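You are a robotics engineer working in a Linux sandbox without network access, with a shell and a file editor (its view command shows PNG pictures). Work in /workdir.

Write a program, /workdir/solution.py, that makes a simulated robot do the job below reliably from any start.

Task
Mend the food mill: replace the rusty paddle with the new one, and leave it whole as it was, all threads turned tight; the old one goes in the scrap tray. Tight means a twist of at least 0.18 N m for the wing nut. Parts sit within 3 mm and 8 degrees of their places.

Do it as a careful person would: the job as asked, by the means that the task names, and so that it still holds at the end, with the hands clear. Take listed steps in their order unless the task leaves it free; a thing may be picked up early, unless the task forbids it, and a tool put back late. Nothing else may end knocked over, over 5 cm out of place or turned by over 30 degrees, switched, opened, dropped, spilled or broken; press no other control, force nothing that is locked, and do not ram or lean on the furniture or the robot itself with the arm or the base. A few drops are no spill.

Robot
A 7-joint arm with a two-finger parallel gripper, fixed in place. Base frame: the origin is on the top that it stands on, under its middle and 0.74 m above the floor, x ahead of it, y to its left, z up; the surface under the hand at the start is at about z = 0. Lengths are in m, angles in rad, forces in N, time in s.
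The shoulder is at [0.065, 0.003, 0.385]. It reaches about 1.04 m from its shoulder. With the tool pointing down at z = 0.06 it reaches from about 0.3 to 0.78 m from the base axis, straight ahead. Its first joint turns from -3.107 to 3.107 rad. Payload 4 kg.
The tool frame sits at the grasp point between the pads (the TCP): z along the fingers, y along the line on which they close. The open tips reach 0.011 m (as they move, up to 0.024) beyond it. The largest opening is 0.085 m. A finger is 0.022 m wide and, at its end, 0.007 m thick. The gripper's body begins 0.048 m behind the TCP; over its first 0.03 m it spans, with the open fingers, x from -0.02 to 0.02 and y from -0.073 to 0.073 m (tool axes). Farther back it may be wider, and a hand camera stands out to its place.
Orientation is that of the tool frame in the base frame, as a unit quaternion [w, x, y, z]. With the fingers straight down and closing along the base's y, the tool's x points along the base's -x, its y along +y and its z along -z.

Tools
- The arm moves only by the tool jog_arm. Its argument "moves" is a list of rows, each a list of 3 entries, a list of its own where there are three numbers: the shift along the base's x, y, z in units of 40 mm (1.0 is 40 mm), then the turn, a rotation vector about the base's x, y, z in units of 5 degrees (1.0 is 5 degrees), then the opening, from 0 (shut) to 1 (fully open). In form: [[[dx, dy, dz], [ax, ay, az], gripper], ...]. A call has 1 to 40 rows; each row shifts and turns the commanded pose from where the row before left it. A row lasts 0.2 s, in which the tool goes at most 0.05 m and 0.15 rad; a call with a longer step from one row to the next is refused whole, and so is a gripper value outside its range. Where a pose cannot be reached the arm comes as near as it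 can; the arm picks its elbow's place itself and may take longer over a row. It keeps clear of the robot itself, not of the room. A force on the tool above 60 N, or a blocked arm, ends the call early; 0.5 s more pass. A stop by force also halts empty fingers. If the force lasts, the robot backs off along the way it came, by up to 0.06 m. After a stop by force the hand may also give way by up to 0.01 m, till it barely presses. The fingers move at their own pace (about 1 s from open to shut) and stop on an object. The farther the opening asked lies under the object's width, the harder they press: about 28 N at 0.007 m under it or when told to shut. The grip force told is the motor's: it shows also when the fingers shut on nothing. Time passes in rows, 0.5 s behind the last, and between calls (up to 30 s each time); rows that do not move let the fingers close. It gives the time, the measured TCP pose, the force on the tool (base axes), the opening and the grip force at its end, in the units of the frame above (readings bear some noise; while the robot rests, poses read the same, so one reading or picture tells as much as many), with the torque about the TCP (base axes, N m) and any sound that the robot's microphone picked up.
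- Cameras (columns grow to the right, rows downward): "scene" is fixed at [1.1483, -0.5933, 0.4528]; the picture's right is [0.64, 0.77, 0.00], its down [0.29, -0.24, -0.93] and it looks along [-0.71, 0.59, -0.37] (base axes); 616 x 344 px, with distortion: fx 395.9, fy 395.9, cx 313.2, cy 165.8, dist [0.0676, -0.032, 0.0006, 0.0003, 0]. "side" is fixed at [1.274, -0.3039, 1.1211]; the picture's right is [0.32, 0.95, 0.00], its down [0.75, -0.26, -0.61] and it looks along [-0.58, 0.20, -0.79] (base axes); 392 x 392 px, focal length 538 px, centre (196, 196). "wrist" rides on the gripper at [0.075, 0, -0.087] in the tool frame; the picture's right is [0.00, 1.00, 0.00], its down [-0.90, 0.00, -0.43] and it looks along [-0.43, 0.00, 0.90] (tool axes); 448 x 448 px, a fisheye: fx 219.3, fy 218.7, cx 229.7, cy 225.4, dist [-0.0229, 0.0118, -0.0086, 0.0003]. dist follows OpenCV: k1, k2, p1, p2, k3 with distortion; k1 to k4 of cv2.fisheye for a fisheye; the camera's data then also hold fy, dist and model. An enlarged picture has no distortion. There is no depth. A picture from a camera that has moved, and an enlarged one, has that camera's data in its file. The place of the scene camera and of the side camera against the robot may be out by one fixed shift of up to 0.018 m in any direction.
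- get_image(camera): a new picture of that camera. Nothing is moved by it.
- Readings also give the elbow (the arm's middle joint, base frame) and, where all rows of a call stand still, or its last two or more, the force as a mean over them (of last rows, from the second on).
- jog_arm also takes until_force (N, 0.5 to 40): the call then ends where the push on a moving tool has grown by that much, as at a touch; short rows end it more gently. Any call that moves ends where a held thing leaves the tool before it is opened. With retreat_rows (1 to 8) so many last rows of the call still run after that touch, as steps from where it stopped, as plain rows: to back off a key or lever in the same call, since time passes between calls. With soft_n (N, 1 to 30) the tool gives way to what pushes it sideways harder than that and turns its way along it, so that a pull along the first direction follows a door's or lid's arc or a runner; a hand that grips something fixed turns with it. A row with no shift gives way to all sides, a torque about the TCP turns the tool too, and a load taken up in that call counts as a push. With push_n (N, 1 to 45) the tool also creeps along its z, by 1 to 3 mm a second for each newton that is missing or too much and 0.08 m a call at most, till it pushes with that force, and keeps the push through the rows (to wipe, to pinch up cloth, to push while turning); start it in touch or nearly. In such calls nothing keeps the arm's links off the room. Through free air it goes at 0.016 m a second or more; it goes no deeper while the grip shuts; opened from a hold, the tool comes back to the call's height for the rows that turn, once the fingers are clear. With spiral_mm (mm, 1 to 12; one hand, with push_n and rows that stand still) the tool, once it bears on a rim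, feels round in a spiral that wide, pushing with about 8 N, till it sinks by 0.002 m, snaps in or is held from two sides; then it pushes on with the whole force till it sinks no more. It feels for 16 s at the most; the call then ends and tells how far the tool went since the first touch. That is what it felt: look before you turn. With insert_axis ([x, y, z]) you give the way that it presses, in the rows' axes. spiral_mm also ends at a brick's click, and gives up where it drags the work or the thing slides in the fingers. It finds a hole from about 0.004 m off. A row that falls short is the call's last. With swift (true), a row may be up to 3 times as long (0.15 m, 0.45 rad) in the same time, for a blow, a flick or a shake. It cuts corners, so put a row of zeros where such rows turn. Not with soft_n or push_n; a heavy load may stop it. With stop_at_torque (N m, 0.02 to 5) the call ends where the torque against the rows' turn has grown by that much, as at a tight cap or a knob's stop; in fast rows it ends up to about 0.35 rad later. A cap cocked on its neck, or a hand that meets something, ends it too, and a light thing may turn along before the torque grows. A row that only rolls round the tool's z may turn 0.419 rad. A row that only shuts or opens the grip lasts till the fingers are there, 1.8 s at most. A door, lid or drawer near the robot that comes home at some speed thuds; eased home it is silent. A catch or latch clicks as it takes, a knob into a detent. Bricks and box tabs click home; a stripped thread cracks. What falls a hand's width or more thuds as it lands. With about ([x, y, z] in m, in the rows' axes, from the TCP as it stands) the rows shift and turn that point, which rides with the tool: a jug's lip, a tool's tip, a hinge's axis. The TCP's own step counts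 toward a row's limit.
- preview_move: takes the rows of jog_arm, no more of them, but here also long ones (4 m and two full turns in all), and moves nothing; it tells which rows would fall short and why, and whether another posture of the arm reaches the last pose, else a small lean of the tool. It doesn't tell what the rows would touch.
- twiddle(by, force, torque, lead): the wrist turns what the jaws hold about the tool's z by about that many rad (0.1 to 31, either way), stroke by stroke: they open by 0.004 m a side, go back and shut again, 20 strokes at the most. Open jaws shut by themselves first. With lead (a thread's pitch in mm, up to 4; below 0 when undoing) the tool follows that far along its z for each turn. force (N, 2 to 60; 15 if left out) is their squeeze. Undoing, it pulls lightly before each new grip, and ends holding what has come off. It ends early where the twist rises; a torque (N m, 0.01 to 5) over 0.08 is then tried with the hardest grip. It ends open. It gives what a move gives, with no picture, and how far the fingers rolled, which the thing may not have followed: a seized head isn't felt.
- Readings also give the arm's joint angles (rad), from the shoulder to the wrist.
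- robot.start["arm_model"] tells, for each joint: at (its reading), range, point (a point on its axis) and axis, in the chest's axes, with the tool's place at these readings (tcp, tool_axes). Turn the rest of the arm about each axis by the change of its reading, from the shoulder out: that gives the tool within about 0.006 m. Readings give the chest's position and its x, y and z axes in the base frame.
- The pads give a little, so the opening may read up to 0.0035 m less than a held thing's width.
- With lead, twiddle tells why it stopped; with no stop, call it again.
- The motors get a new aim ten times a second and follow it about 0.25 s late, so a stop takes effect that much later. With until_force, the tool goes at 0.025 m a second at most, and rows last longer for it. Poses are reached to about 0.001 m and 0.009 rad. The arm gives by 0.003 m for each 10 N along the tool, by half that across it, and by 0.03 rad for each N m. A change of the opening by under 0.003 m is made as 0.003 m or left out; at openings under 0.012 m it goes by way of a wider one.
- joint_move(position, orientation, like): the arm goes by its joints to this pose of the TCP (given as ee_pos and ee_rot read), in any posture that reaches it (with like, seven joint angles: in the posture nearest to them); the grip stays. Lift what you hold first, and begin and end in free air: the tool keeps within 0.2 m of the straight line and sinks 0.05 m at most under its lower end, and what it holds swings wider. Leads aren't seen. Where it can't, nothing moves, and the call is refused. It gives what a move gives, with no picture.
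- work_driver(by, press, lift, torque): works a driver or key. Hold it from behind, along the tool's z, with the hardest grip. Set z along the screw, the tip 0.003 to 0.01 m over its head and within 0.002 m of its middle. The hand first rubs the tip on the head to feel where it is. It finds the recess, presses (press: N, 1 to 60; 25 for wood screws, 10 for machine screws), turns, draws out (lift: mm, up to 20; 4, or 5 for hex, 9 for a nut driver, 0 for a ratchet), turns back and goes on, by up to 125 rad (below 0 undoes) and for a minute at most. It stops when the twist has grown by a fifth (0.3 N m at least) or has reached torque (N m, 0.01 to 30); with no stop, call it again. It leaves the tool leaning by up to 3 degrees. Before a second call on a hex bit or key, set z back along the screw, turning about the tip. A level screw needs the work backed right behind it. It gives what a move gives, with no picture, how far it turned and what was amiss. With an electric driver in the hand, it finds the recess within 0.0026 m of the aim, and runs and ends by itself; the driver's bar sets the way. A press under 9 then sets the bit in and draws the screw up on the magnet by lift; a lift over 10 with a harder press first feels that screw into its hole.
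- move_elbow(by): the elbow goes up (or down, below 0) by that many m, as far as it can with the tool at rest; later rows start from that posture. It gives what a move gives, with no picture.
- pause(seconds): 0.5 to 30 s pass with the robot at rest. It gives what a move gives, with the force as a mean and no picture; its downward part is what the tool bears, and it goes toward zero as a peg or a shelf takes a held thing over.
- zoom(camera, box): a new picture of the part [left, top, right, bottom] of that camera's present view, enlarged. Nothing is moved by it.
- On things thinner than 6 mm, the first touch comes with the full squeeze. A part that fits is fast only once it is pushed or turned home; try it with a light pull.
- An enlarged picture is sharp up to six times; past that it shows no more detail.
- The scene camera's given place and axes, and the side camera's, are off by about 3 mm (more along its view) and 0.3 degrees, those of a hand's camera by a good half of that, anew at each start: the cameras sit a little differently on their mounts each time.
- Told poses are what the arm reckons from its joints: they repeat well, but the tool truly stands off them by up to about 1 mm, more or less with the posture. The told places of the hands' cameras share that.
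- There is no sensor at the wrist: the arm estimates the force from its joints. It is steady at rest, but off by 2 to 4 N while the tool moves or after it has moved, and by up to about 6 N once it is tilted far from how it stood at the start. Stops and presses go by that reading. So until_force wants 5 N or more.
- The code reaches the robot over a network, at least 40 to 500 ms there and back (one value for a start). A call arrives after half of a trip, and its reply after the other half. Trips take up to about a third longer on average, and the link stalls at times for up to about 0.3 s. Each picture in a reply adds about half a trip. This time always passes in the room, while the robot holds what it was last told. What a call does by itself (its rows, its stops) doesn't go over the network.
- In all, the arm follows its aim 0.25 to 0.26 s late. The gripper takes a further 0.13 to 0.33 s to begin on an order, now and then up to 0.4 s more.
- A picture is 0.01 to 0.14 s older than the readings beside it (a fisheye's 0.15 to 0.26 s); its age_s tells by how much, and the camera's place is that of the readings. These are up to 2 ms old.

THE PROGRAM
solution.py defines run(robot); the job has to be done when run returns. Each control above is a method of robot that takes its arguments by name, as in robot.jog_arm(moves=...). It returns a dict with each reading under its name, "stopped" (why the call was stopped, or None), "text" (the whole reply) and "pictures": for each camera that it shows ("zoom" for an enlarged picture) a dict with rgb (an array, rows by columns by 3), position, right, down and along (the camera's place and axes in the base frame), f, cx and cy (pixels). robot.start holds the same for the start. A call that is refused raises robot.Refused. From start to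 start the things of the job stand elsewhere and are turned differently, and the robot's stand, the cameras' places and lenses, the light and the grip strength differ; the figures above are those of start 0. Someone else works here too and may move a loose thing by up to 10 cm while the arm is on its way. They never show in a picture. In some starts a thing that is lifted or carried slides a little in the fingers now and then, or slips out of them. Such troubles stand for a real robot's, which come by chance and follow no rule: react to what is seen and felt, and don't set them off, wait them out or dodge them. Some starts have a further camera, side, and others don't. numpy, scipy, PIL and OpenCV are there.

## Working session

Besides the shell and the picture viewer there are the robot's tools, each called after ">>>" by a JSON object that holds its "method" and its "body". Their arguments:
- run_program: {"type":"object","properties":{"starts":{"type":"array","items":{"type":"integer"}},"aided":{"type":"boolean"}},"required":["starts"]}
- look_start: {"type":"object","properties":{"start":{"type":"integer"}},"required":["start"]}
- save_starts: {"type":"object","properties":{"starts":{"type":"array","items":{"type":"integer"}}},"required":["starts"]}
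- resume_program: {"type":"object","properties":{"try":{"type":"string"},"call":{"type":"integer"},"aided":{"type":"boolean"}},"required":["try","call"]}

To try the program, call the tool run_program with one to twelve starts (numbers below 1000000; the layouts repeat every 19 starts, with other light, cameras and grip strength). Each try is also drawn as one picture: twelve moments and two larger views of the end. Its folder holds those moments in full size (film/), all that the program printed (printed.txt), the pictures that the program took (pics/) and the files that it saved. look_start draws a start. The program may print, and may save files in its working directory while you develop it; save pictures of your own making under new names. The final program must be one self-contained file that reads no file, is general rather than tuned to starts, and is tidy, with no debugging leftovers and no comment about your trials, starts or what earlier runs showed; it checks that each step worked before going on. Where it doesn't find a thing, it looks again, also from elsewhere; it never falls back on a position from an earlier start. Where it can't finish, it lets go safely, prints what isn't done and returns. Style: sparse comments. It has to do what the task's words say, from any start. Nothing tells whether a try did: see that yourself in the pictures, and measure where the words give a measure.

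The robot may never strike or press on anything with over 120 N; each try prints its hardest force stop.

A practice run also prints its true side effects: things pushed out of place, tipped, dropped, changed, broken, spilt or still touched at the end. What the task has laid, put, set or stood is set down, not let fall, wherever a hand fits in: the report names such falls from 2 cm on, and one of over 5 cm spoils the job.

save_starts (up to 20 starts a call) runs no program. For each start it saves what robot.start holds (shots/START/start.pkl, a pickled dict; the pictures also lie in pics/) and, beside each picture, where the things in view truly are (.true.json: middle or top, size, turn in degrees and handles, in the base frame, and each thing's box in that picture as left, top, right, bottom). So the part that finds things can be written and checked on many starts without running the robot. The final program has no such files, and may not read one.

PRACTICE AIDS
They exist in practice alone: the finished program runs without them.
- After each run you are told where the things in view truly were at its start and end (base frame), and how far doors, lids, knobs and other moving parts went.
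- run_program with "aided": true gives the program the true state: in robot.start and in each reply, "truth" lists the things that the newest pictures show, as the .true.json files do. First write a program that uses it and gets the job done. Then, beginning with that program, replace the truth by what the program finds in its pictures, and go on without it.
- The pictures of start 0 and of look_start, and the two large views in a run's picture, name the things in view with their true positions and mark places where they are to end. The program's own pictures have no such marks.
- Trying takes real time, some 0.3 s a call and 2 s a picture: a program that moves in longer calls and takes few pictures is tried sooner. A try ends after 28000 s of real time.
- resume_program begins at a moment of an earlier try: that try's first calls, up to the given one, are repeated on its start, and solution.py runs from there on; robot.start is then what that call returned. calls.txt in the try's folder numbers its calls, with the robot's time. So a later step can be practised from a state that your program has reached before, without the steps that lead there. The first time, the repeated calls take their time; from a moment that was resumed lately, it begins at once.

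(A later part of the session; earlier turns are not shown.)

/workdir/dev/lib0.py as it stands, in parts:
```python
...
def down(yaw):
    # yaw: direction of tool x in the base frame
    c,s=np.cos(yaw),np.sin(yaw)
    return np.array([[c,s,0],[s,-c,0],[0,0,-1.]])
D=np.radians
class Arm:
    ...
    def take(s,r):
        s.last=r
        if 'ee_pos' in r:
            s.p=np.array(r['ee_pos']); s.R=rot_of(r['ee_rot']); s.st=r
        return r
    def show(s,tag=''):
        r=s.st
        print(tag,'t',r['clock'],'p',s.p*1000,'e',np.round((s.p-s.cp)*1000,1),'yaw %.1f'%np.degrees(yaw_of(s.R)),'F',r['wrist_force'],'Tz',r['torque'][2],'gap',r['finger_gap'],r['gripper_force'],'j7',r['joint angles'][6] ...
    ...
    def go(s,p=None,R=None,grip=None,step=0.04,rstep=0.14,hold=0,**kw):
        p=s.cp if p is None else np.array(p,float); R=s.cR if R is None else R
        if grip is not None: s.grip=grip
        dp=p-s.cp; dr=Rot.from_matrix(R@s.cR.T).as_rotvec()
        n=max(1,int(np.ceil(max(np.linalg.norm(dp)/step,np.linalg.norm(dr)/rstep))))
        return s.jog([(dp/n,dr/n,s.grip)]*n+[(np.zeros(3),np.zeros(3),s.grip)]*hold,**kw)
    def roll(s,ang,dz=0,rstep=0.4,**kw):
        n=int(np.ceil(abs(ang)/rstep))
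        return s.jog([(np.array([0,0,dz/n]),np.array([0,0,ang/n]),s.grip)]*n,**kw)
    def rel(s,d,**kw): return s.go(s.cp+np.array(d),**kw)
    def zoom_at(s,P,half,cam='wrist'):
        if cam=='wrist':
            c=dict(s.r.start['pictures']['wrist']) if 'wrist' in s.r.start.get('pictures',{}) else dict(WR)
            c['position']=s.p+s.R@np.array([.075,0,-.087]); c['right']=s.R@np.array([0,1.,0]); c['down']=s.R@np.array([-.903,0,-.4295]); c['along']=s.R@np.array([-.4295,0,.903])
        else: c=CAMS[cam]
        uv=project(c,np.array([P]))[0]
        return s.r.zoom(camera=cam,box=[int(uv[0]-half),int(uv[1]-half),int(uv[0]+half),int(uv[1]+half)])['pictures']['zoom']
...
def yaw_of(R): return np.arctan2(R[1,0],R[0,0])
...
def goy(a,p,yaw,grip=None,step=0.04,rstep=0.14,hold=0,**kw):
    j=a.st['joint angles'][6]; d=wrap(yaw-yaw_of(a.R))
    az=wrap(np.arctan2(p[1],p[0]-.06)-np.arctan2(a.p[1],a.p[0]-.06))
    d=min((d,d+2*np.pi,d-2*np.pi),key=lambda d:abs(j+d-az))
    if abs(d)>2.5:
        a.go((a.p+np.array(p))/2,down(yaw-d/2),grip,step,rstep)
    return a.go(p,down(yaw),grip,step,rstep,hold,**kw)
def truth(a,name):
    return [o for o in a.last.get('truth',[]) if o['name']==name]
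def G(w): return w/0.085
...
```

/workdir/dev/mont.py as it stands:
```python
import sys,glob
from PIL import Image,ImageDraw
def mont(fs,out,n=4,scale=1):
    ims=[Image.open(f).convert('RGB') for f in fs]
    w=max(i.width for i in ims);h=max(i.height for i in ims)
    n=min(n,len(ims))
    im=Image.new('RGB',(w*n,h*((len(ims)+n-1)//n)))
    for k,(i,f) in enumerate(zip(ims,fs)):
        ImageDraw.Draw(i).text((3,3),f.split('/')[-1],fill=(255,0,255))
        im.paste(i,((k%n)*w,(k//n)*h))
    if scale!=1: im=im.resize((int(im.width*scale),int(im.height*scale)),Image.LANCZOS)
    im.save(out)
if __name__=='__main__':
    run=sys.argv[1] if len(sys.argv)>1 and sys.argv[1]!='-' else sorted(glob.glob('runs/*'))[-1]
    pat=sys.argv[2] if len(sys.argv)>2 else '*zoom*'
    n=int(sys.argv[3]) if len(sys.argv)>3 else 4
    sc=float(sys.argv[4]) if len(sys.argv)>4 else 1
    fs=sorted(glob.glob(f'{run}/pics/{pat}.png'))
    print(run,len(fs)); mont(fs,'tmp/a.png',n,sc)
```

>>> {"method": "resume_program", "body": {"try": "004_start0", "call": 34, "aided": true}}

```text
start 0: the program ran to its end; ended at 63 s after 16 calls; force stops 0; side effects: none; picture: runs/005_start0/film.png
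truly, at the start (base frame, m): new paddle middle [0.462, 0.11, 0.042], turned -90.0 degrees; red bridge middle [0.537, -0.099, 0.103], turned 135.0 degrees; mill crank middle [0.545, -0.07, 0.135], turned 75.0 degrees; wing nut middle [0.607, -0.168, 0.118], turned 135.0 degrees; wing nut middle [0.468, -0.03, 0.118], turned 135.0 degrees; rusty paddle middle [0.537, -0.099, 0.086], turned 75.0 degrees; scrap top [0.66, -0.236, 0.004], turned -37.0 degrees
truly, at the end (base frame, m): new paddle middle [0.462, 0.11, 0.042], turned -90.0 degrees; red bridge middle [0.537, -0.099, 0.103], turned 135.0 degrees; mill crank middle [0.621, 0.085, 0.024], turned 75.0 degrees; wing nut middle [0.607, -0.168, 0.118], turned 135.0 degrees; wing nut middle [0.468, -0.03, 0.118], turned -46.0 degrees; rusty paddle middle [0.537, -0.099, 0.086], turned 75.0 degrees; scrap top [0.66, -0.236, 0.004], turned -37.0 degrees; scrap tray middle [0.66, -0.236, 0.011], turned -37.0 degrees; leaflet middle [0.361, -0.335, 0.133], turned 127.0 degrees
over t 47.4 p [468.3 -29.6 199.7] e [ 0.2  0.1 -0.3] yaw -45.2 F [0.3, -0.3, 0.2] Tz -0.13 gap 0.0453 0.1 j7 -1.48  
down t 48.9 p [468.2 -29.1 133.5] e [ 0.1  0.6 -0.5] yaw -45.0 F [0.7, -0.8, 2.3] Tz -0.01 gap 0.0453 0.2 j7 -1.595  
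grip t 50.4 p [467.9 -29.5 133.8] e [-0.2  0.2 -0.2] yaw -45.0 F [-0.7, -1.2, 2.7] Tz -0.04 gap 0.0167 28.2 j7 -1.595  
  r t 51.8 p [467.7 -29.5 134.1] e [-0.4  0.2  0.1] yaw -39.7 F [-1.8, -0.7, 1.4] Tz -0.08 gap 0.0167 28.3 j7 -1.518  
  r t 52.9 p [468.  -29.5 134.5] e [-0.1  0.2  0.5] yaw -34.0 F [-1.3, -1.2, 0.7] Tz 0.01 gap 0.0164 27.4 j7 -1.431  
  r t 53.9 p [467.9 -29.7 134.8] e [-0.2  0.   0.8] yaw -28.0 F [-3.1, -3.3, 3.8] Tz -0.05 gap 0.0155 27.8 j7 -1.342  
  r t 55.0 p [468.1 -29.8 135. ] e [-0.  -0.1  1. ] yaw -22.4 F [-3.2, -1.2, 1.6] Tz -0.2 gap 0.0152 27.8 j7 -1.258  
turned t 59.6 p [467.7 -29.6 135.8] e [-0.4  0.1  1.8] yaw 134.8 F [-4.0, -0.6, 5.4] Tz -0.11 gap 0.0152 28.1 j7 1.288  
[]
pull t 61.1 p [467.7 -29.6 135.8] e [-0.4  0.1 -1.2] yaw 134.7 F [-0.5, -1.4, -2.1] Tz -0.11 gap 0.0152 28.0 j7 1.286  
[{'name': 'wing nut', 'centre': [0.607, -0.168, 0.118], 'size': [0.036, 0.018, 0.02], 'yaw': 135.0, 'tilt': 0, 'foot_top_z': [0.108, 0.128]}, {'name': 'wing nut', 'centre': [0.468, -0.03, 0.118], 'size': [0.036, 0.018, 0.02], 'yaw': -69.0, 'tilt': 0, 'foot_top_z': [0.108, 0.128]}]
up t 62.9 p [469.2 -29.3 158.2] e [0. 0. 0.] yaw 134.6 F [0.5, -0.1, 0.7] Tz -0.03 gap 0.0 19.9 j7 1.306 STOP stopped in row 4: the held thing left the tool; the commanded pose is
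```

```bash
cd /workdir; python3 dev/mont.py - '*zoom*' 3 0.8
```

```text
runs/005_start0 5
```

View /workdir/tmp/a.png

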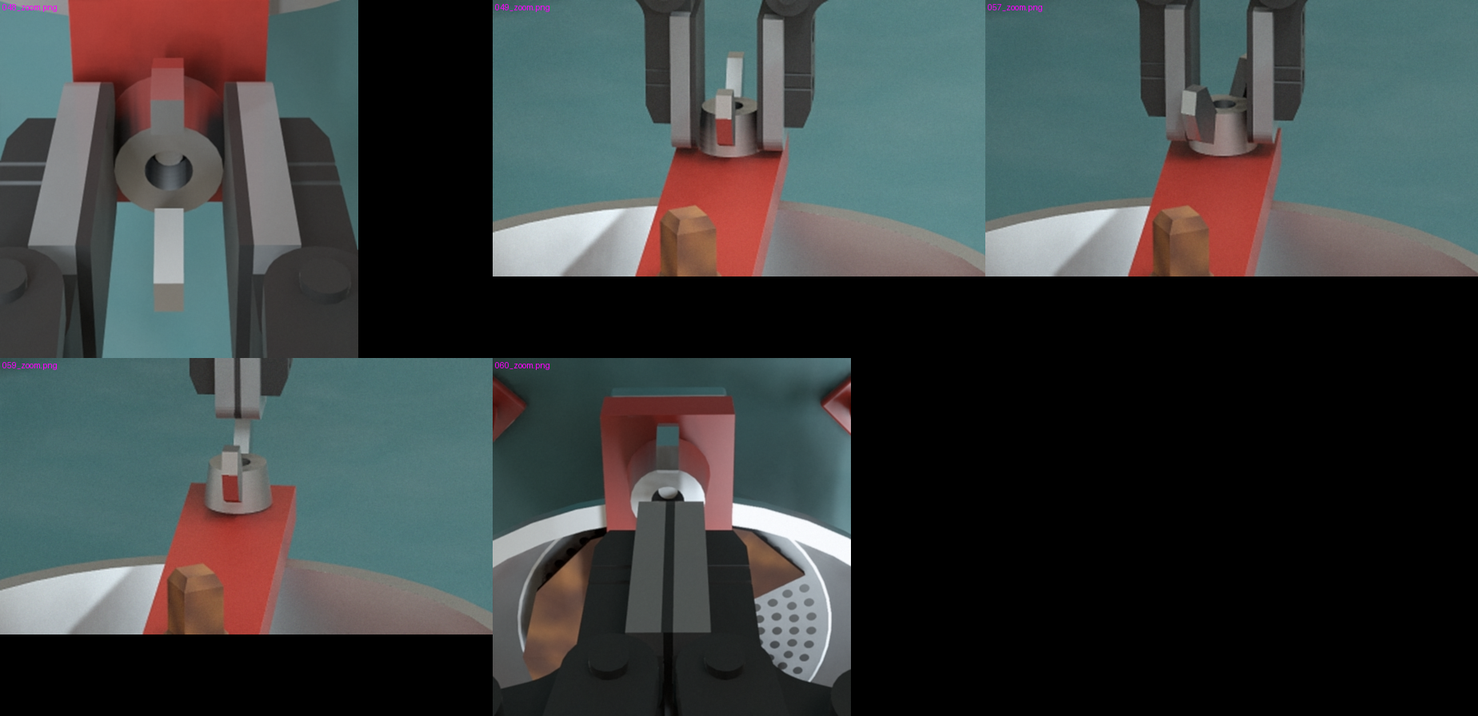

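```bash
cd /workdir; cat > dev/t3.py <<'EOF'
def run(robot):
    a=Arm(robot)
    N=C+0.098*U
    goy(a,N+0.2*Z,D(-45),G(0.046)); a.show('over')
    a.go(N+0.1335*Z,step=0.02); a.show('down')
    for k in range(16):
        a.go(grip=0); a.show('grip %d'%k)
        a.roll(np.pi+(D(24) if k==0 else 0),rstep=0.3)
        a.show('  turned')
        z0=a.p[2]
        a.rel([0,0,0.004],step=0.002); a.show('  pull')
        a.zoom_at(N+0.118*Z,10,'scene'); print('   ',[(o['centre'],o['yaw'],o['tilt'],o['foot_top_z']) for o in truth(a,'wing nut')][1])
        if a.p[2]-z0>0.003: break
        a.rel([0,0,-0.004],step=0.002)
        a.go(grip=G(0.046)); a.roll(-np.pi-(D(24) if k==0 else 0))
    a.rel([0,0,0.02],step=0.005); a.show('up')
    a.zoom_at(N+0.118*Z,15,'scene'); a.zoom_at(N+0.13*Z,50)
EOF
cat dev/lib0.py dev/t3.py > solution.py
```

```text
(no output)
```

>>> {"method": "resume_program", "body": {"try": "004_start0", "call": 34, "aided": true}}

```text
start 0: the program ran to its end; ended at 217 s after 94 calls; force stops 0; side effects: fm nut1 is still touched; picture: runs/006_start0/film.png
truly, at the start (base frame, m): new paddle middle [0.462, 0.11, 0.042], turned -90.0 degrees; red bridge middle [0.537, -0.099, 0.103], turned 135.0 degrees; mill crank middle [0.545, -0.07, 0.135], turned 75.0 degrees; wing nut middle [0.607, -0.168, 0.118], turned 135.0 degrees; wing nut middle [0.468, -0.03, 0.118], turned 135.0 degrees; rusty paddle middle [0.537, -0.099, 0.086], turned 75.0 degrees; scrap top [0.66, -0.236, 0.004], turned -37.0 degrees
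truly, at the end (base frame, m): new paddle middle [0.462, 0.11, 0.042], turned -90.0 degrees; red bridge middle [0.537, -0.099, 0.103], turned 135.0 degrees; mill crank middle [0.621, 0.085, 0.024], turned 75.0 degrees; wing nut middle [0.607, -0.168, 0.118], turned 135.0 degrees; wing nut middle [0.469, -0.03, 0.148], turned -69.0 degrees; rusty paddle middle [0.537, -0.099, 0.086], turned 75.0 degrees; scrap top [0.66, -0.236, 0.004], turned -37.0 degrees; scrap tray middle [0.66, -0.236, 0.011], turned -37.0 degrees; leaflet middle [0.361, -0.335, 0.133], turned 127.0 degrees
9 -29.6 134.8] e [-0.2  0.1  1.3] yaw 134.8 F [-3.2, -2.0, 1.6] Tz -0.15 gap 0.0164 27.7 j7 1.234  
  pull t 149.5 p [467.9 -29.5 134.9] e [-0.2  0.2 -2.6] yaw 134.6 F [-0.7, -2.3, -7.7] Tz -0.15 gap 0.0164 27.8 j7 1.232  
    ([0.468, -0.03, 0.122], 111.0, 0, [0.112, 0.132])
grip 8 t 157.9 p [468.6 -30.1 133.8] e [ 0.5 -0.4  0.3] yaw -45.4 F [-0.3, 0.2, -0.8] Tz -0.09 gap 0.0164 27.6 j7 -1.445  
  turned t 161.4 p [467.8 -29.4 134.9] e [-0.3  0.3  1.4] yaw 134.8 F [-4.1, 0.4, 1.5] Tz -0.05 gap 0.0164 27.2 j7 1.237  
  pull t 162.7 p [467.8 -29.4 135. ] e [-0.3  0.3 -2.5] yaw 134.6 F [-2.7, -0.4, -7.8] Tz -0.02 gap 0.0164 28.0 j7 1.236  
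    ([0.468, -0.03, 0.122], -68.0, 0, [0.112, 0.132])
grip 9 t 171.1 p [467.9 -29.7 133.5] e [-0.2  0.   0. ] yaw -45.5 F [-0.9, 0.0, -0.7] Tz -0.14 gap 0.0164 27.8 j7 -1.45  
  turned t 174.7 p [467.9 -29.7 133.5] e [-0.2  0.   0. ] yaw 134.5 F [-2.4, -0.4, 1.8] Tz -0.09 gap 0.0164 27.7 j7 1.23  
  pull t 176.2 p [468.  -29.7 133.6] e [-0.1  0.  -3.9] yaw 134.4 F [-0.1, -0.9, -8.2] Tz -0.07 gap 0.0164 27.7 j7 1.23  
    ([0.468, -0.03, 0.123], 111.0, 0, [0.113, 0.133])
grip 10 t 184.6 p [468.  -29.6 133.8] e [-0.1  0.1  0.3] yaw -45.5 F [-0.9, -0.1, -0.2] Tz -0.07 gap 0.0164 27.3 j7 -1.445  
  turned t 188.2 p [468.1 -29.8 133.8] e [-0.  -0.1  0.3] yaw 134.4 F [-1.4, -2.5, 0.7] Tz -0.13 gap 0.0164 28.0 j7 1.229  
  pull t 189.4 p [468.1 -29.8 133.8] e [-0.  -0.1 -3.7] yaw 134.4 F [0.6, -2.2, -9.0] Tz -0.09 gap 0.0164 28.2 j7 1.23  
    ([0.468, -0.03, 0.123], -69.0, 0, [0.113, 0.133])
grip 11 t 197.3 p [468.4 -30.1 133.6] e [ 0.3 -0.4  0.1] yaw -45.8 F [-0.3, -2.3, 0.5] Tz -0.04 gap 0.0164 27.7 j7 -1.464  
  turned t 200.8 p [467.9 -29.6 134. ] e [-0.2  0.1  0.5] yaw 134.5 F [-2.4, -1.9, 1.1] Tz -0.18 gap 0.0164 27.2 j7 1.222  
  pull t 202.1 p [468.  -29.6 134. ] e [-0.1  0.1 -3.5] yaw 134.5 F [-1.1, -2.9, -6.5] Tz -0.13 gap 0.0164 27.8 j7 1.22  
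    ([0.468, -0.03, 0.124], 111.0, 0, [0.114, 0.134])
grip 12 t 210.3 p [468.2 -29.9 134.2] e [ 0.1 -0.2  0.7] yaw -45.6 F [0.0, -1.1, 1.7] Tz -0.1 gap 0.0164 27.7 j7 -1.438  
  turned t 213.8 p [468.4 -29.5 133.9] e [0.3 0.2 0.4] yaw 134.5 F [-0.6, -0.6, 0.2] Tz -0.1 gap 0.0164 27.9 j7 1.216  
  pull t 215.1 p [468.2 -29.6 137.7] e [0.1 0.1 0.2] yaw 134.2 F [-0.2, -1.6, -0.8] Tz -0.2 gap 0.0164 27.8 j7 1.213  
    ([0.469, -0.029, 0.128], -69.0, 0, [0.118, 0.138])
up t 216.8 p [468.7 -29.6 157.9] e [0.6 0.1 0.4] yaw 134.2 F [1.4, -0.9, -1.1] Tz -0.31 gap 0.0164 27.4 j7 1.225
```

```bash
cd /workdir; python3 dev/mont.py - '*zoom*' 4 0.6
```

```text
runs/006_start0 15
```

View /workdir/tmp/a.png

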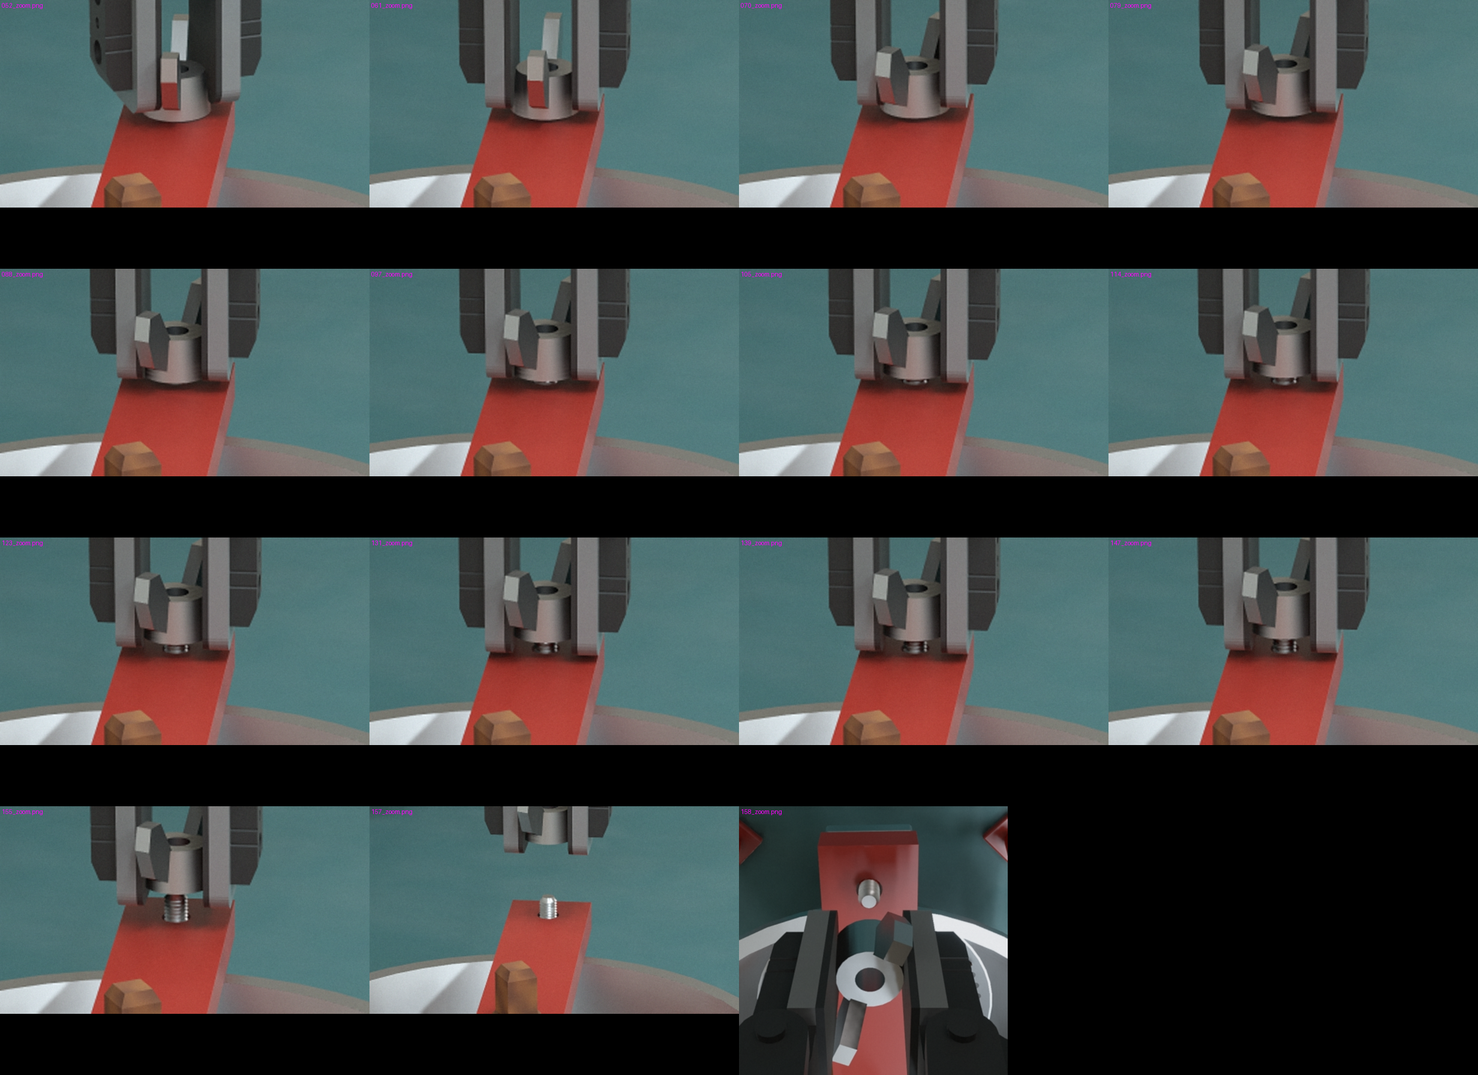

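```bash
cd /workdir; head -16 runs/006_start0/printed.txt; tail -5 runs/006_start0/calls.txt; cat > dev/t4.py <<'EOF'
def nut(a): return [(o['centre'],o['yaw'],o['tilt'],o['foot_top_z']) for o in truth(a,'wing nut')][1]
def run(robot):
    a=Arm(robot)
    N=C+0.098*U
    a.go(N+0.145*Z,down(D(135)),step=0.01); a.show('over')
    a.go(N+0.128*Z,step=0.001,until_force=5); a.show('touch')
    a.zoom_at(N+0.118*Z,10,'scene'); print(nut(a))
    a.rel([0,0,-0.001]); a.show('press')
    z=a.cp[2]
    for k in range(18):
        a.roll(-np.pi,dz=-0.0005,rstep=0.2,stop_at_torque=0.35)
        a.show('turned %d'%k); st=a.st['stopped']
        if k<2:
            a.rel([0,0,0.004],step=0.002); a.show('  pull'); a.rel([0,0,-0.004],step=0.002)
        if k<3 or k>10 or st: a.zoom_at(N+0.118*Z,10,'scene'); print('   ',nut(a))
        if st: print(a.st['text']); break
        a.go(grip=G(0.046)); a.roll(np.pi); a.go(N+max(0.1335,0.139-0.0005*k)*Z); a.go(grip=0)
    for k in range(14):
        a.roll(-0.04); a.go(hold=2); a.show('more'); 
        if k%2: a.zoom_at(N+0.118*Z,10,'scene'); print('   ',nut(a))
    print(a.st['text'])
EOF
cat dev/lib0.py dev/t4.py > solution.py
```

```text
over t 47.4 p [468.3 -29.6 199.7] e [ 0.2  0.1 -0.3] yaw -45.2 F [0.3, -0.3, 0.2] Tz -0.13 gap 0.0453 0.1 j7 -1.48  
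down t 48.9 p [468.2 -29.1 133.5] e [0.1 0.6 0. ] yaw -45.0 F [0.7, -0.8, 2.3] Tz -0.01 gap 0.0453 0.2 j7 -1.595  
grip 0 t 50.4 p [467.9 -29.5 133.8] e [-0.2  0.2  0.3] yaw -45.0 F [-0.7, -1.2, 2.7] Tz -0.04 gap 0.0167 28.2 j7 -1.595  
  turned t 54.4 p [467.6 -29.6 135.7] e [-0.5  0.1  2.2] yaw 158.8 F [-4.0, -0.4, 4.5] Tz -0.09 gap 0.0152 28.0 j7 1.649  
  pull t 55.6 p [467.6 -29.6 135.7] e [-0.5  0.1 -1.8] yaw 158.7 F [-1.7, -0.7, -5.2] Tz -0.06 gap 0.0152 27.5 j7 1.649  
    ([0.468, -0.03, 0.118], -45.0, 0, [0.108, 0.128])
grip 1 t 64.5 p [468.1 -29.9 133.8] e [-0.  -0.2  0.3] yaw -45.4 F [-2.0, -1.4, 0.3] Tz -0.21 gap 0.0167 27.6 j7 -1.468  
  turned t 68.0 p [467.7 -29.5 135.3] e [-0.4  0.2  1.8] yaw 135.0 F [-4.0, -3.5, 3.2] Tz -0.23 gap 0.0167 28.1 j7 1.23  
  pull t 69.3 p [467.7 -29.5 135.3] e [-0.4  0.2 -2.2] yaw 134.9 F [-2.1, -3.9, -3.9] Tz -0.18 gap 0.0167 28.1 j7 1.23  
    ([0.468, -0.03, 0.119], 132.0, 0, [0.109, 0.129])
grip 2 t 77.9 p [468.2 -29.7 133.5] e [0.1 0.  0. ] yaw -45.4 F [-2.3, -0.8, 0.9] Tz -0.13 gap 0.017 27.9 j7 -1.435  
  turned t 81.4 p [467.4 -29.1 135.8] e [-0.7  0.6  2.3] yaw 135.1 F [-3.3, -0.4, 5.2] Tz -0.07 gap 0.0155 27.4 j7 1.243  
  pull t 82.7 p [467.5 -29.1 135.9] e [-0.6  0.6 -1.6] yaw 135.1 F [-2.1, -1.6, -3.5] Tz -0.05 gap 0.0155 28.1 j7 1.246  
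    ([0.468, -0.03, 0.119], -66.0, 0, [0.109, 0.129])
grip 3 t 91.4 p [468.  -29.9 133.5] e [-0.1 -0.2  0. ] yaw -45.3 F [0.3, -0.9, 0.2] Tz 0.04 gap 0.0161 27.6 j7 -1.442  
  turned t 95.0 p [468.  -29.6 134.8] e [-0.1  0.1  1.3] yaw 134.8 F [-2.0, -0.5, 1.6] Tz -0.17 gap 0.0155 27.6 j7 1.236  
124 215.1 s jog_arm
125 215.2 s zoom
126 216.8 s jog_arm
127 217.0 s zoom
128 217.2 s zoom
```

>>> {"method": "resume_program", "body": {"try": "006_start0", "call": 126, "aided": true}}

```text
start 0: the program ran to its end; ended at 398 s after 103 calls; force stops 0; side effects: fm nut1 is still touched; picture: runs/007_start0/film.png
truly, at the start (base frame, m): new paddle middle [0.462, 0.11, 0.042], turned -90.0 degrees; red bridge middle [0.537, -0.099, 0.103], turned 135.0 degrees; mill crank middle [0.545, -0.07, 0.135], turned 75.0 degrees; wing nut middle [0.607, -0.168, 0.118], turned 135.0 degrees; wing nut middle [0.468, -0.03, 0.118], turned 135.0 degrees; rusty paddle middle [0.537, -0.099, 0.086], turned 75.0 degrees; scrap top [0.66, -0.236, 0.004], turned -37.0 degrees
truly, at the end (base frame, m): new paddle middle [0.462, 0.11, 0.042], turned -90.0 degrees; red bridge middle [0.537, -0.099, 0.103], turned 135.0 degrees; mill crank middle [0.621, 0.085, 0.024], turned 75.0 degrees; wing nut middle [0.607, -0.168, 0.118], turned 135.0 degrees; wing nut middle [0.468, -0.03, 0.118], turned 26.0 degrees; rusty paddle middle [0.537, -0.099, 0.086], turned 75.0 degrees; scrap top [0.66, -0.236, 0.004], turned -37.0 degrees; scrap tray middle [0.66, -0.236, 0.011], turned -37.0 degrees; leaflet middle [0.361, -0.335, 0.133], turned 127.0 degrees
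asured one
more t 369.5 p [467.9 -30.2 139.5] e [0.  0.1 0. ] yaw 77.7 F [1.7, -0.1, 0.2] Tz -0.05 gap 0.0143 28.3 j7 0.216  
more t 371.6 p [467.9 -30.2 139.5] e [0.  0.1 0. ] yaw 75.5 F [2.1, -0.1, 0.9] Tz -0.15 gap 0.0143 27.2 j7 0.178  
    ([0.468, -0.03, 0.118], 54.0, 0, [0.108, 0.128])
more t 374.0 p [467.9 -30.2 139.5] e [0.  0.1 0. ] yaw 72.9 F [1.5, -0.1, -0.2] Tz -0.03 gap 0.0143 28.2 j7 0.133  
more t 376.1 p [467.8 -30.2 139.5] e [-0.1  0.1  0. ] yaw 70.6 F [1.4, -0.5, 0.1] Tz 0.11 gap 0.0143 28.0 j7 0.094  
    ([0.468, -0.03, 0.118], 49.0, 0, [0.108, 0.128])
more t 378.4 p [467.8 -30.2 139.5] e [-0.1  0.1  0. ] yaw 68.5 F [1.7, 0.4, 0.5] Tz 0.23 gap 0.0143 27.3 j7 0.058  
more t 380.5 p [467.8 -30.2 139.5] e [-0.1  0.1  0. ] yaw 66.1 F [1.1, 0.8, 0.3] Tz 0.11 gap 0.0143 27.4 j7 0.017  
    ([0.468, -0.03, 0.118], 44.0, 0, [0.108, 0.128])
more t 382.8 p [467.8 -30.2 139.5] e [-0.1  0.1  0. ] yaw 63.9 F [2.2, 0.5, 1.4] Tz -0.04 gap 0.0143 27.4 j7 -0.023  
more t 384.9 p [467.7 -30.2 139.5] e [-0.2  0.1  0. ] yaw 61.7 F [1.1, -0.9, 0.3] Tz -0.07 gap 0.0143 28.0 j7 -0.061  
    ([0.468, -0.03, 0.118], 40.0, 0, [0.108, 0.128])
more t 387.2 p [467.7 -30.2 139.5] e [-0.2  0.1  0. ] yaw 59.3 F [0.4, -1.5, -0.3] Tz -0.04 gap 0.0143 27.2 j7 -0.099  
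more t 389.3 p [467.7 -30.2 139.5] e [-0.2  0.1  0. ] yaw 57.1 F [0.7, -2.1, -0.1] Tz -0.08 gap 0.0143 27.9 j7 -0.14  
    ([0.468, -0.03, 0.118], 35.0, 0, [0.108, 0.128])
more t 391.6 p [467.7 -30.2 139.5] e [-0.2  0.1  0. ] yaw 54.8 F [1.9, -0.9, -0.3] Tz -0.01 gap 0.0143 27.5 j7 -0.178  
more t 393.7 p [467.6 -30.2 139.5] e [-0.3  0.1  0. ] yaw 52.7 F [1.4, -1.5, 0.5] Tz -0.04 gap 0.0143 27.3 j7 -0.215  
    ([0.468, -0.03, 0.118], 31.0, 0, [0.108, 0.128])
more t 396.0 p [467.6 -30.2 139.5] e [-0.3  0.1  0. ] yaw 49.9 F [1.9, 0.1, 1.0] Tz -0.13 gap 0.0143 27.8 j7 -0.262  
more t 398.1 p [467.6 -30.1 139.5] e [-0.3  0.2  0. ] yaw 47.9 F [0.6, 0.0, 0.7] Tz -0.19 gap 0.0143 28.0 j7 -0.298  
    ([0.468, -0.03, 0.118], 26.0, 0, [0.108, 0.128])
clock: 398.1
ee_pos: [0.4676, -0.0301, 0.1395]
ee_rot: [-0.002, 0.914, 0.406, -0.003]
wrist_force: [0.6, 0.0, 0.7]
mean force: [0.66, -0.01, 0.68]
torque: [0.12, 0.16, -0.19]
finger_gap: 0.0143
gripper_force: 28.0
joint angles: [2.267, -1.503, 1.459, 1.998, 1.456, 1.644, -0.298]
elbow: [0.3381, -0.315, 0.42]
joints allow a turn about the tool's z of: [2.793, -3.316]
chest position: [0.0, -0.0001, 0.3849]
chest axes: [[1.0, 0.0, 0.0], [0.0, 1.0, 0.0], [0.0, 0.0, 1.0]]
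```

```bash
cd /workdir; cut -c1-170 runs/007_start0/printed.txt | head -40
```

```text
over t 217.9 p [468.1 -29.3 145.2] e [-0.   0.4  0.2] yaw 135.1 F [-1.1, 0.7, -0.4] Tz -0.02 gap 0.0164 27.8 j7 1.232  
touch t 221.4 p [467.9 -29.5 134.3] e [0. 0. 0.] yaw 135.1 F [0.3, -1.1, 0.4] Tz 0.06 gap 0.0164 28.1 j7 1.229 STOP stopped in row 14: the force on the tool changed by as
([0.468, -0.03, 0.124], -68.0, 0, [0.114, 0.134])
press t 222.5 p [467.9 -29.5 134.3] e [0. 0. 1.] yaw 135.0 F [-0.4, -1.1, 2.7] Tz 0.05 gap 0.0164 27.2 j7 1.229  
turned 0 t 226.3 p [468.  -29.9 133.8] e [ 0.1 -0.4  1. ] yaw -44.9 F [1.4, 1.7, 2.7] Tz -0.02 gap 0.0164 27.9 j7 -1.848  
  pull t 227.6 p [468.  -29.9 133.8] e [ 0.1 -0.4 -3. ] yaw -44.8 F [3.3, 2.1, -6.5] Tz -0.05 gap 0.0164 27.9 j7 -1.847  
    ([0.468, -0.03, 0.124], 112.0, 0, [0.114, 0.134])
turned 1 t 241.6 p [468.  -29.9 138.7] e [-0.1 -0.2  0.2] yaw -44.8 F [1.8, 0.1, 1.3] Tz -0.3 gap 0.0155 28.1 j7 -1.843  
  pull t 242.9 p [467.9 -29.8 141.8] e [-0.2 -0.1 -0.7] yaw -44.8 F [0.9, 0.0, -6.9] Tz -0.41 gap 0.0149 28.3 j7 -1.84  
    ([0.468, -0.03, 0.123], -68.0, 0, [0.113, 0.133])
turned 2 t 257.5 p [467.8 -29.8 138.9] e [-0.3 -0.1  0.9] yaw -44.9 F [0.2, 0.0, 0.2] Tz -0.08 gap 0.0155 27.9 j7 -1.859  
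    ([0.468, -0.03, 0.123], 112.0, 0, [0.113, 0.133])
turned 3 t 269.4 p [467.7 -29.5 138.8] e [-0.4  0.2  1.3] yaw -45.0 F [-1.0, 0.2, -0.1] Tz -0.15 gap 0.0152 28.0 j7 -1.864  
turned 4 t 282.6 p [467.8 -29.6 139. ] e [-0.3  0.1  2. ] yaw -45.0 F [0.7, -0.4, -0.7] Tz -0.05 gap 0.0152 28.0 j7 -1.885  
turned 5 t 294.8 p [467.7 -29.7 139.1] e [-0.4  0.   2.6] yaw -45.0 F [-1.9, 0.8, 0.7] Tz -0.26 gap 0.0149 28.0 j7 -1.883  
turned 6 t 306.9 p [467.9 -29.6 139.1] e [-0.2  0.1  3.1] yaw -45.0 F [-0.8, 0.8, 1.9] Tz -0.2 gap 0.0149 27.5 j7 -1.894  
turned 7 t 320.7 p [467.7 -29.7 139.2] e [-0.4  0.   3.7] yaw -44.8 F [-2.6, 0.1, 0.4] Tz -0.13 gap 0.0149 27.7 j7 -1.892  
turned 8 t 332.4 p [467.7 -29.7 139.2] e [-0.4  0.   4.2] yaw -45.0 F [-2.1, 1.5, 0.9] Tz -0.09 gap 0.0143 27.8 j7 -1.904  
turned 9 t 345.0 p [467.6 -29.4 139.2] e [-0.5  0.3  4.7] yaw -44.9 F [-2.6, 1.2, 0.2] Tz -0.11 gap 0.0143 27.4 j7 -1.895  
turned 10 t 357.6 p [467.6 -29.2 138.7] e [-0.5  0.5  4.7] yaw -44.9 F [-3.1, -0.2, 1.4] Tz -0.13 gap 0.0143 27.3 j7 -1.901  
turned 11 t 367.2 p [467.9 -30.3 139.5] e [0. 0. 0.] yaw 79.8 F [1.2, -0.6, -0.3] Tz -0.07 gap 0.0143 27.6 j7 0.251 STOP stopped in row 6: the torque grew by the amount a
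    ([0.468, -0.03, 0.118], 58.0, 0, [0.108, 0.128])
clock: 367.2
ee_pos: [0.4679, -0.0303, 0.1395]
ee_rot: [-0.001, 0.767, 0.641, -0.002]
wrist_force: [1.2, -0.6, -0.3]
torque: [0.07, 0.14, -0.07]
finger_gap: 0.0143
gripper_force: 27.6
joint angles: [2.274, -1.532, 1.429, 2.0, 1.473, 1.686, 0.251]
elbow: [0.3399, -0.314, 0.4078]
joints allow a turn about the tool's z of: [3.316, -2.793]
chest position: [0.0, -0.0001, 0.3849]
chest axes: [[1.0, 0.0, 0.0], [0.0, 1.0, 0.0], [0.0, 0.0, 1.0]]
stopped in row 6: the torque grew by the amount asked; the commanded pose is now the measured one
more t 369.5 p [467.9 -30.2 139.5] e [0.  0.1 0. ] yaw 77.7 F [1.7, -0.1, 0.2] Tz -0.05 gap 0.0143 28.3 j7 0.216  
more t 371.6 p [467.9 -30.2 139.5] e [0.  0.1 0. ] yaw 75.5 F [2.1, -0.1, 0.9] Tz -0.15 gap 0.0143 27.2 j7 0.178  
    ([0.468, -0.03, 0.118], 54.0, 0, [0.108, 0.128])
more t 374.0 p [467.9 -30.2 139.5] e [0.  0.1 0. ] yaw 72.9 F [1.5, -0.1, -0.2] Tz -0.03 gap 0.0143 28.2 j7 0.133  
more t 376.1 p [467.8 -30.2 139.5] e [-0.1  0.1  0. ] yaw 70.6 F [1.4, -0.5, 0.1] Tz 0.11 gap 0.0143 28.0 j7 0.094  
```

```bash
cd /workdir; tail -3 runs/007_start0/calls.txt
cat > dev/t5.py <<'EOF'
def nut(a): return [(o['yaw'],o['foot_top_z']) for o in truth(a,'wing nut')][1]
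def run(robot):
    a=Arm(robot)
    N=C+0.098*U
    for k in range(20):
        a.roll(-0.1,rstep=0.05); a.show('more'); 
        a.take(robot.get_image(camera='scene')); print('   ',nut(a), [l for l in a.st['text'].split('\n') if 'sound' in l])
EOF
cat dev/lib0.py dev/t5.py > solution.py
```

```text
227 396.9 s jog_arm
228 398.1 s jog_arm
229 398.3 s zoom
```

>>> {"method": "resume_program", "body": {"try": "007_start0", "call": 228, "aided": true}}

```text
start 0: the program ran to its end; ended at 424 s after 40 calls; force stops 0; side effects: fm nut1 is still touched; picture: runs/008_start0/film.png
truly, at the start (base frame, m): new paddle middle [0.462, 0.11, 0.042], turned -90.0 degrees; red bridge middle [0.537, -0.099, 0.103], turned 135.0 degrees; mill crank middle [0.545, -0.07, 0.135], turned 75.0 degrees; wing nut middle [0.607, -0.168, 0.118], turned 135.0 degrees; wing nut middle [0.468, -0.03, 0.118], turned 135.0 degrees; rusty paddle middle [0.537, -0.099, 0.086], turned 75.0 degrees; scrap top [0.66, -0.236, 0.004], turned -37.0 degrees
truly, at the end (base frame, m): new paddle middle [0.462, 0.11, 0.042], turned -90.0 degrees; red bridge middle [0.537, -0.099, 0.103], turned 135.0 degrees; mill crank middle [0.621, 0.085, 0.024], turned 75.0 degrees; wing nut middle [0.607, -0.168, 0.118], turned 135.0 degrees; wing nut middle [0.468, -0.03, 0.118], turned -75.0 degrees; rusty paddle middle [0.537, -0.099, 0.086], turned 75.0 degrees; scrap top [0.66, -0.236, 0.004], turned -37.0 degrees; scrap tray middle [0.66, -0.236, 0.011], turned -37.0 degrees; leaflet middle [0.361, -0.335, 0.133], turned 127.0 degrees
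-0.2  0.2  0. ] yaw 25.1 F [-0.9, 0.7, 1.5] Tz -0.05 gap 0.0143 27.9 j7 -0.693  
    (3.0, [0.108, 0.128]) []
more t 404.3 p [467.2 -29.7 139.2] e [-0.2  0.3  0. ] yaw 19.2 F [-1.0, 1.0, 0.2] Tz -0.09 gap 0.0143 27.7 j7 -0.794  
    (-2.0, [0.108, 0.128]) []
more t 405.6 p [467.2 -29.7 139.2] e [-0.2  0.3  0. ] yaw 13.7 F [-0.7, 2.0, 0.2] Tz -0.05 gap 0.0143 28.1 j7 -0.888  
    (-8.0, [0.108, 0.128]) []
more t 406.9 p [467.2 -29.6 139.2] e [-0.2  0.4  0. ] yaw 7.9 F [-3.6, 1.6, 0.5] Tz -0.04 gap 0.0143 28.2 j7 -0.986  
    (-14.0, [0.108, 0.128]) []
more t 408.1 p [467.2 -29.6 139.3] e [-0.2  0.4  0.1] yaw 2.3 F [-3.3, 1.3, 0.6] Tz -0.08 gap 0.0143 27.9 j7 -1.086  
    (-19.0, [0.108, 0.128]) []
more t 409.4 p [467.2 -29.7 139.4] e [-0.2  0.3  0.2] yaw -3.6 F [-1.7, 2.2, 2.2] Tz -0.14 gap 0.0143 27.8 j7 -1.189  
    (-25.0, [0.108, 0.128]) []
more t 410.6 p [467.3 -29.7 139.4] e [-0.1  0.3  0.2] yaw -9.3 F [-2.3, 2.4, -0.6] Tz -0.05 gap 0.0143 28.2 j7 -1.285  
    (-31.0, [0.108, 0.128]) []
more t 411.9 p [467.3 -29.7 139.4] e [-0.1  0.3  0.2] yaw -14.7 F [-2.5, 1.4, -0.9] Tz -0.15 gap 0.0143 28.1 j7 -1.379  
    (-36.0, [0.108, 0.128]) []
more t 413.2 p [467.3 -29.6 139.4] e [-0.1  0.4  0.2] yaw -20.5 F [-2.1, 0.2, -0.2] Tz -0.29 gap 0.0143 28.4 j7 -1.48  
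    (-42.0, [0.108, 0.128]) []
more t 414.4 p [467.3 -29.6 139.4] e [-0.1  0.4  0.2] yaw -26.3 F [-1.8, 1.0, 1.0] Tz -0.06 gap 0.0143 27.7 j7 -1.58  
    (-48.0, [0.108, 0.128]) []
more t 415.7 p [467.3 -29.5 139.4] e [-0.1  0.5  0.2] yaw -32.0 F [-2.5, 2.2, -0.3] Tz 0.12 gap 0.0143 27.5 j7 -1.677  
    (-53.0, [0.108, 0.128]) []
more t 417.0 p [467.3 -29.4 139.5] e [-0.1  0.6  0.3] yaw -37.9 F [-2.5, 1.8, 0.0] Tz -0.08 gap 0.0143 28.2 j7 -1.782  
    (-59.0, [0.108, 0.128]) []
more t 418.2 p [467.4 -29.5 139.5] e [0.  0.5 0.3] yaw -43.4 F [-2.6, 1.9, 1.1] Tz -0.01 gap 0.0143 27.5 j7 -1.873  
    (-65.0, [0.108, 0.128]) []
more t 419.4 p [467.4 -29.3 139.6] e [0.  0.7 0.4] yaw -49.2 F [-1.0, 2.5, 0.8] Tz -0.1 gap 0.0143 28.0 j7 -1.979  
    (-69.0, [0.108, 0.128]) []
more t 420.7 p [467.5 -29.6 139.7] e [0.1 0.4 0.5] yaw -54.7 F [0.4, 2.4, 1.0] Tz 0.02 gap 0.0143 27.9 j7 -2.068  
    (-73.0, [0.108, 0.128]) []
more t 422.0 p [467.8 -29.5 140.1] e [0.4 0.5 0.9] yaw -60.7 F [-2.2, 2.4, -2.2] Tz -0.14 gap 0.0149 28.2 j7 -2.171  
    (-75.0, [0.108, 0.128]) []
more t 423.3 p [468.  -29.8 140.3] e [0.6 0.2 1.1] yaw -66.4 F [-0.4, 0.9, 1.6] Tz -0.07 gap 0.0149 28.4 j7 -2.274  
    (-75.0, [0.108, 0.128]) []
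```

```bash
cd /workdir; tail -1 runs/008_start0/calls.txt; cat > dev/t5.py <<'EOF'
def nut(a):
    a.take(a.r.get_image(camera='scene'))
    return [(o['yaw'],o['foot_top_z']) for o in truth(a,'wing nut')][1]
def run(robot):
    a=Arm(robot)
    N=C+0.098*U
    a.go(grip=G(0.046)); a.roll(np.pi); print(nut(a))
    a.go(N+0.1335*Z,down(D(105))); a.show('down')
    a.go(grip=0); a.show('grip')
    for k in range(14):
        a.roll(-0.07,rstep=0.035); r=a.st
        print(k,'yaw %.1f'%np.degrees(yaw_of(a.R)),'z',a.p[2],'T',r['torque'],'gap',r['finger_gap'],r['gripper_force'],nut(a), [l for l in a.st['text'].split('\n') if 'sound' in l or 'hear' in l])
        if k in (6,13): a.zoom_at(N+0.118*Z,37)
    print(a.st['text'])
EOF
cat dev/lib0.py dev/t5.py > solution.py
```

```text
268 423.4 s get_image
```

>>> {"method": "resume_program", "body": {"try": "008_start0", "call": 268, "aided": true}}

```text
start 0: the program ran to its end; ended at 451 s after 35 calls; force stops 0; side effects: fm nut1 is still touched; picture: runs/009_start0/film.png
truly, at the start (base frame, m): new paddle middle [0.462, 0.11, 0.042], turned -90.0 degrees; red bridge middle [0.537, -0.099, 0.103], turned 135.0 degrees; mill crank middle [0.545, -0.07, 0.135], turned 75.0 degrees; wing nut middle [0.607, -0.168, 0.118], turned 135.0 degrees; wing nut middle [0.468, -0.03, 0.118], turned 135.0 degrees; rusty paddle middle [0.537, -0.099, 0.086], turned 75.0 degrees; scrap top [0.66, -0.236, 0.004], turned -37.0 degrees
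truly, at the end (base frame, m): new paddle middle [0.462, 0.11, 0.042], turned -90.0 degrees; red bridge middle [0.537, -0.099, 0.103], turned 135.0 degrees; mill crank middle [0.621, 0.085, 0.024], turned 75.0 degrees; wing nut middle [0.607, -0.168, 0.118], turned 135.0 degrees; wing nut middle [0.468, -0.03, 0.118], turned -101.0 degrees; rusty paddle middle [0.537, -0.099, 0.086], turned 75.0 degrees; scrap top [0.66, -0.236, 0.004], turned -37.0 degrees; scrap tray middle [0.66, -0.236, 0.011], turned -37.0 degrees; leaflet middle [0.361, -0.335, 0.133], turned 127.0 degrees
(-75.0, [0.108, 0.128])
down t 430.2 p [467.7 -30.3 133.2] e [-0.4 -0.6 -0.3] yaw 105.0 F [0.1, -0.8, -0.3] Tz -0.16 gap 0.0456 0.1 j7 0.686  
grip t 432.3 p [468.1 -30.2 132.7] e [-0.  -0.5 -0.8] yaw 104.6 F [2.7, 0.0, -0.6] Tz -0.2 gap 0.017 27.8 j7 0.679  
0 yaw 100.7 z 0.133 T [-0.13, 0.14, -0.03] gap 0.017 28.0 (-75.0, [0.108, 0.128]) []
1 yaw 96.7 z 0.1333 T [-0.03, 0.33, -0.04] gap 0.0167 27.5 (-75.0, [0.108, 0.128]) []
2 yaw 92.9 z 0.1335 T [0.26, 0.33, -0.21] gap 0.0164 27.7 (-75.0, [0.108, 0.128]) []
3 yaw 88.7 z 0.1337 T [0.18, 0.26, -0.1] gap 0.0161 27.6 (-75.0, [0.108, 0.128]) []
4 yaw 84.7 z 0.1339 T [0.15, 0.23, -0.07] gap 0.0155 27.6 (-75.0, [0.108, 0.128]) []
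5 yaw 80.9 z 0.134 T [0.12, 0.14, 0.12] gap 0.0155 27.7 (-75.0, [0.108, 0.128]) []
6 yaw 77.1 z 0.134 T [0.36, 0.21, 0.15] gap 0.0161 27.8 (-77.0, [0.108, 0.128]) []
7 yaw 73.2 z 0.1341 T [0.17, 0.2, 0.13] gap 0.0161 27.5 (-80.0, [0.108, 0.128]) []
8 yaw 69.1 z 0.1341 T [0.12, 0.18, 0.11] gap 0.0161 27.6 (-84.0, [0.108, 0.128]) []
9 yaw 65.3 z 0.1341 T [0.06, 0.05, 0.27] gap 0.0161 28.2 (-88.0, [0.108, 0.128]) []
10 yaw 61.3 z 0.1341 T [-0.15, 0.03, 0.34] gap 0.0161 28.0 (-91.0, [0.108, 0.128]) []
11 yaw 57.2 z 0.1341 T [0.19, 0.23, 0.27] gap 0.0161 27.8 (-94.0, [0.108, 0.128]) []
12 yaw 53.5 z 0.1341 T [0.18, 0.22, 0.49] gap 0.0164 27.6 (-98.0, [0.108, 0.128]) []
13 yaw 49.9 z 0.1341 T [0.2, 0.06, 0.33] gap 0.0164 27.1 (-101.0, [0.108, 0.128]) []
clock: 450.4
ee_pos: [0.468, -0.0299, 0.1341]
ee_rot: [-0.002, 0.907, 0.422, -0.002]
wrist_force: [-2.4, -0.2, 3.9]
torque: [0.2, 0.06, 0.33]
finger_gap: 0.0164
gripper_force: 27.1
joint angles: [2.274, -1.546, 1.435, 2.002, 1.485, 1.684, -0.271]
elbow: [0.3398, -0.3139, 0.4021]
joints allow a turn about the tool's z of: [2.793, -3.316]
chest position: [0.0, -0.0001, 0.3849]
chest axes: [[1.0, 0.0, 0.0001], [0.0, 1.0, 0.0], [-0.0001, 0.0, 1.0]]
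```

```bash
cd /workdir; tail -1 runs/009_start0/calls.txt; cat > dev/t5.py <<'EOF'
def nut(a):
    a.take(a.r.get_image(camera='scene'))
    return [(o['yaw'],o['foot_top_z']) for o in truth(a,'wing nut')][1]
def run(robot):
    a=Arm(robot)
    N=C+0.098*U
    for k in range(24):
        a.roll(-0.07,rstep=0.035); r=a.st
        print(k,'yaw %.1f'%np.degrees(yaw_of(a.R)),'z',a.p[2],'T',r['torque'][2],'gap',r['finger_gap'],r['gripper_force'],nut(a), a.st['text'].split('\n')[12:], r['stopped'])
EOF
cat dev/lib0.py dev/t5.py > solution.py
```

```text
303 450.7 s zoom
```

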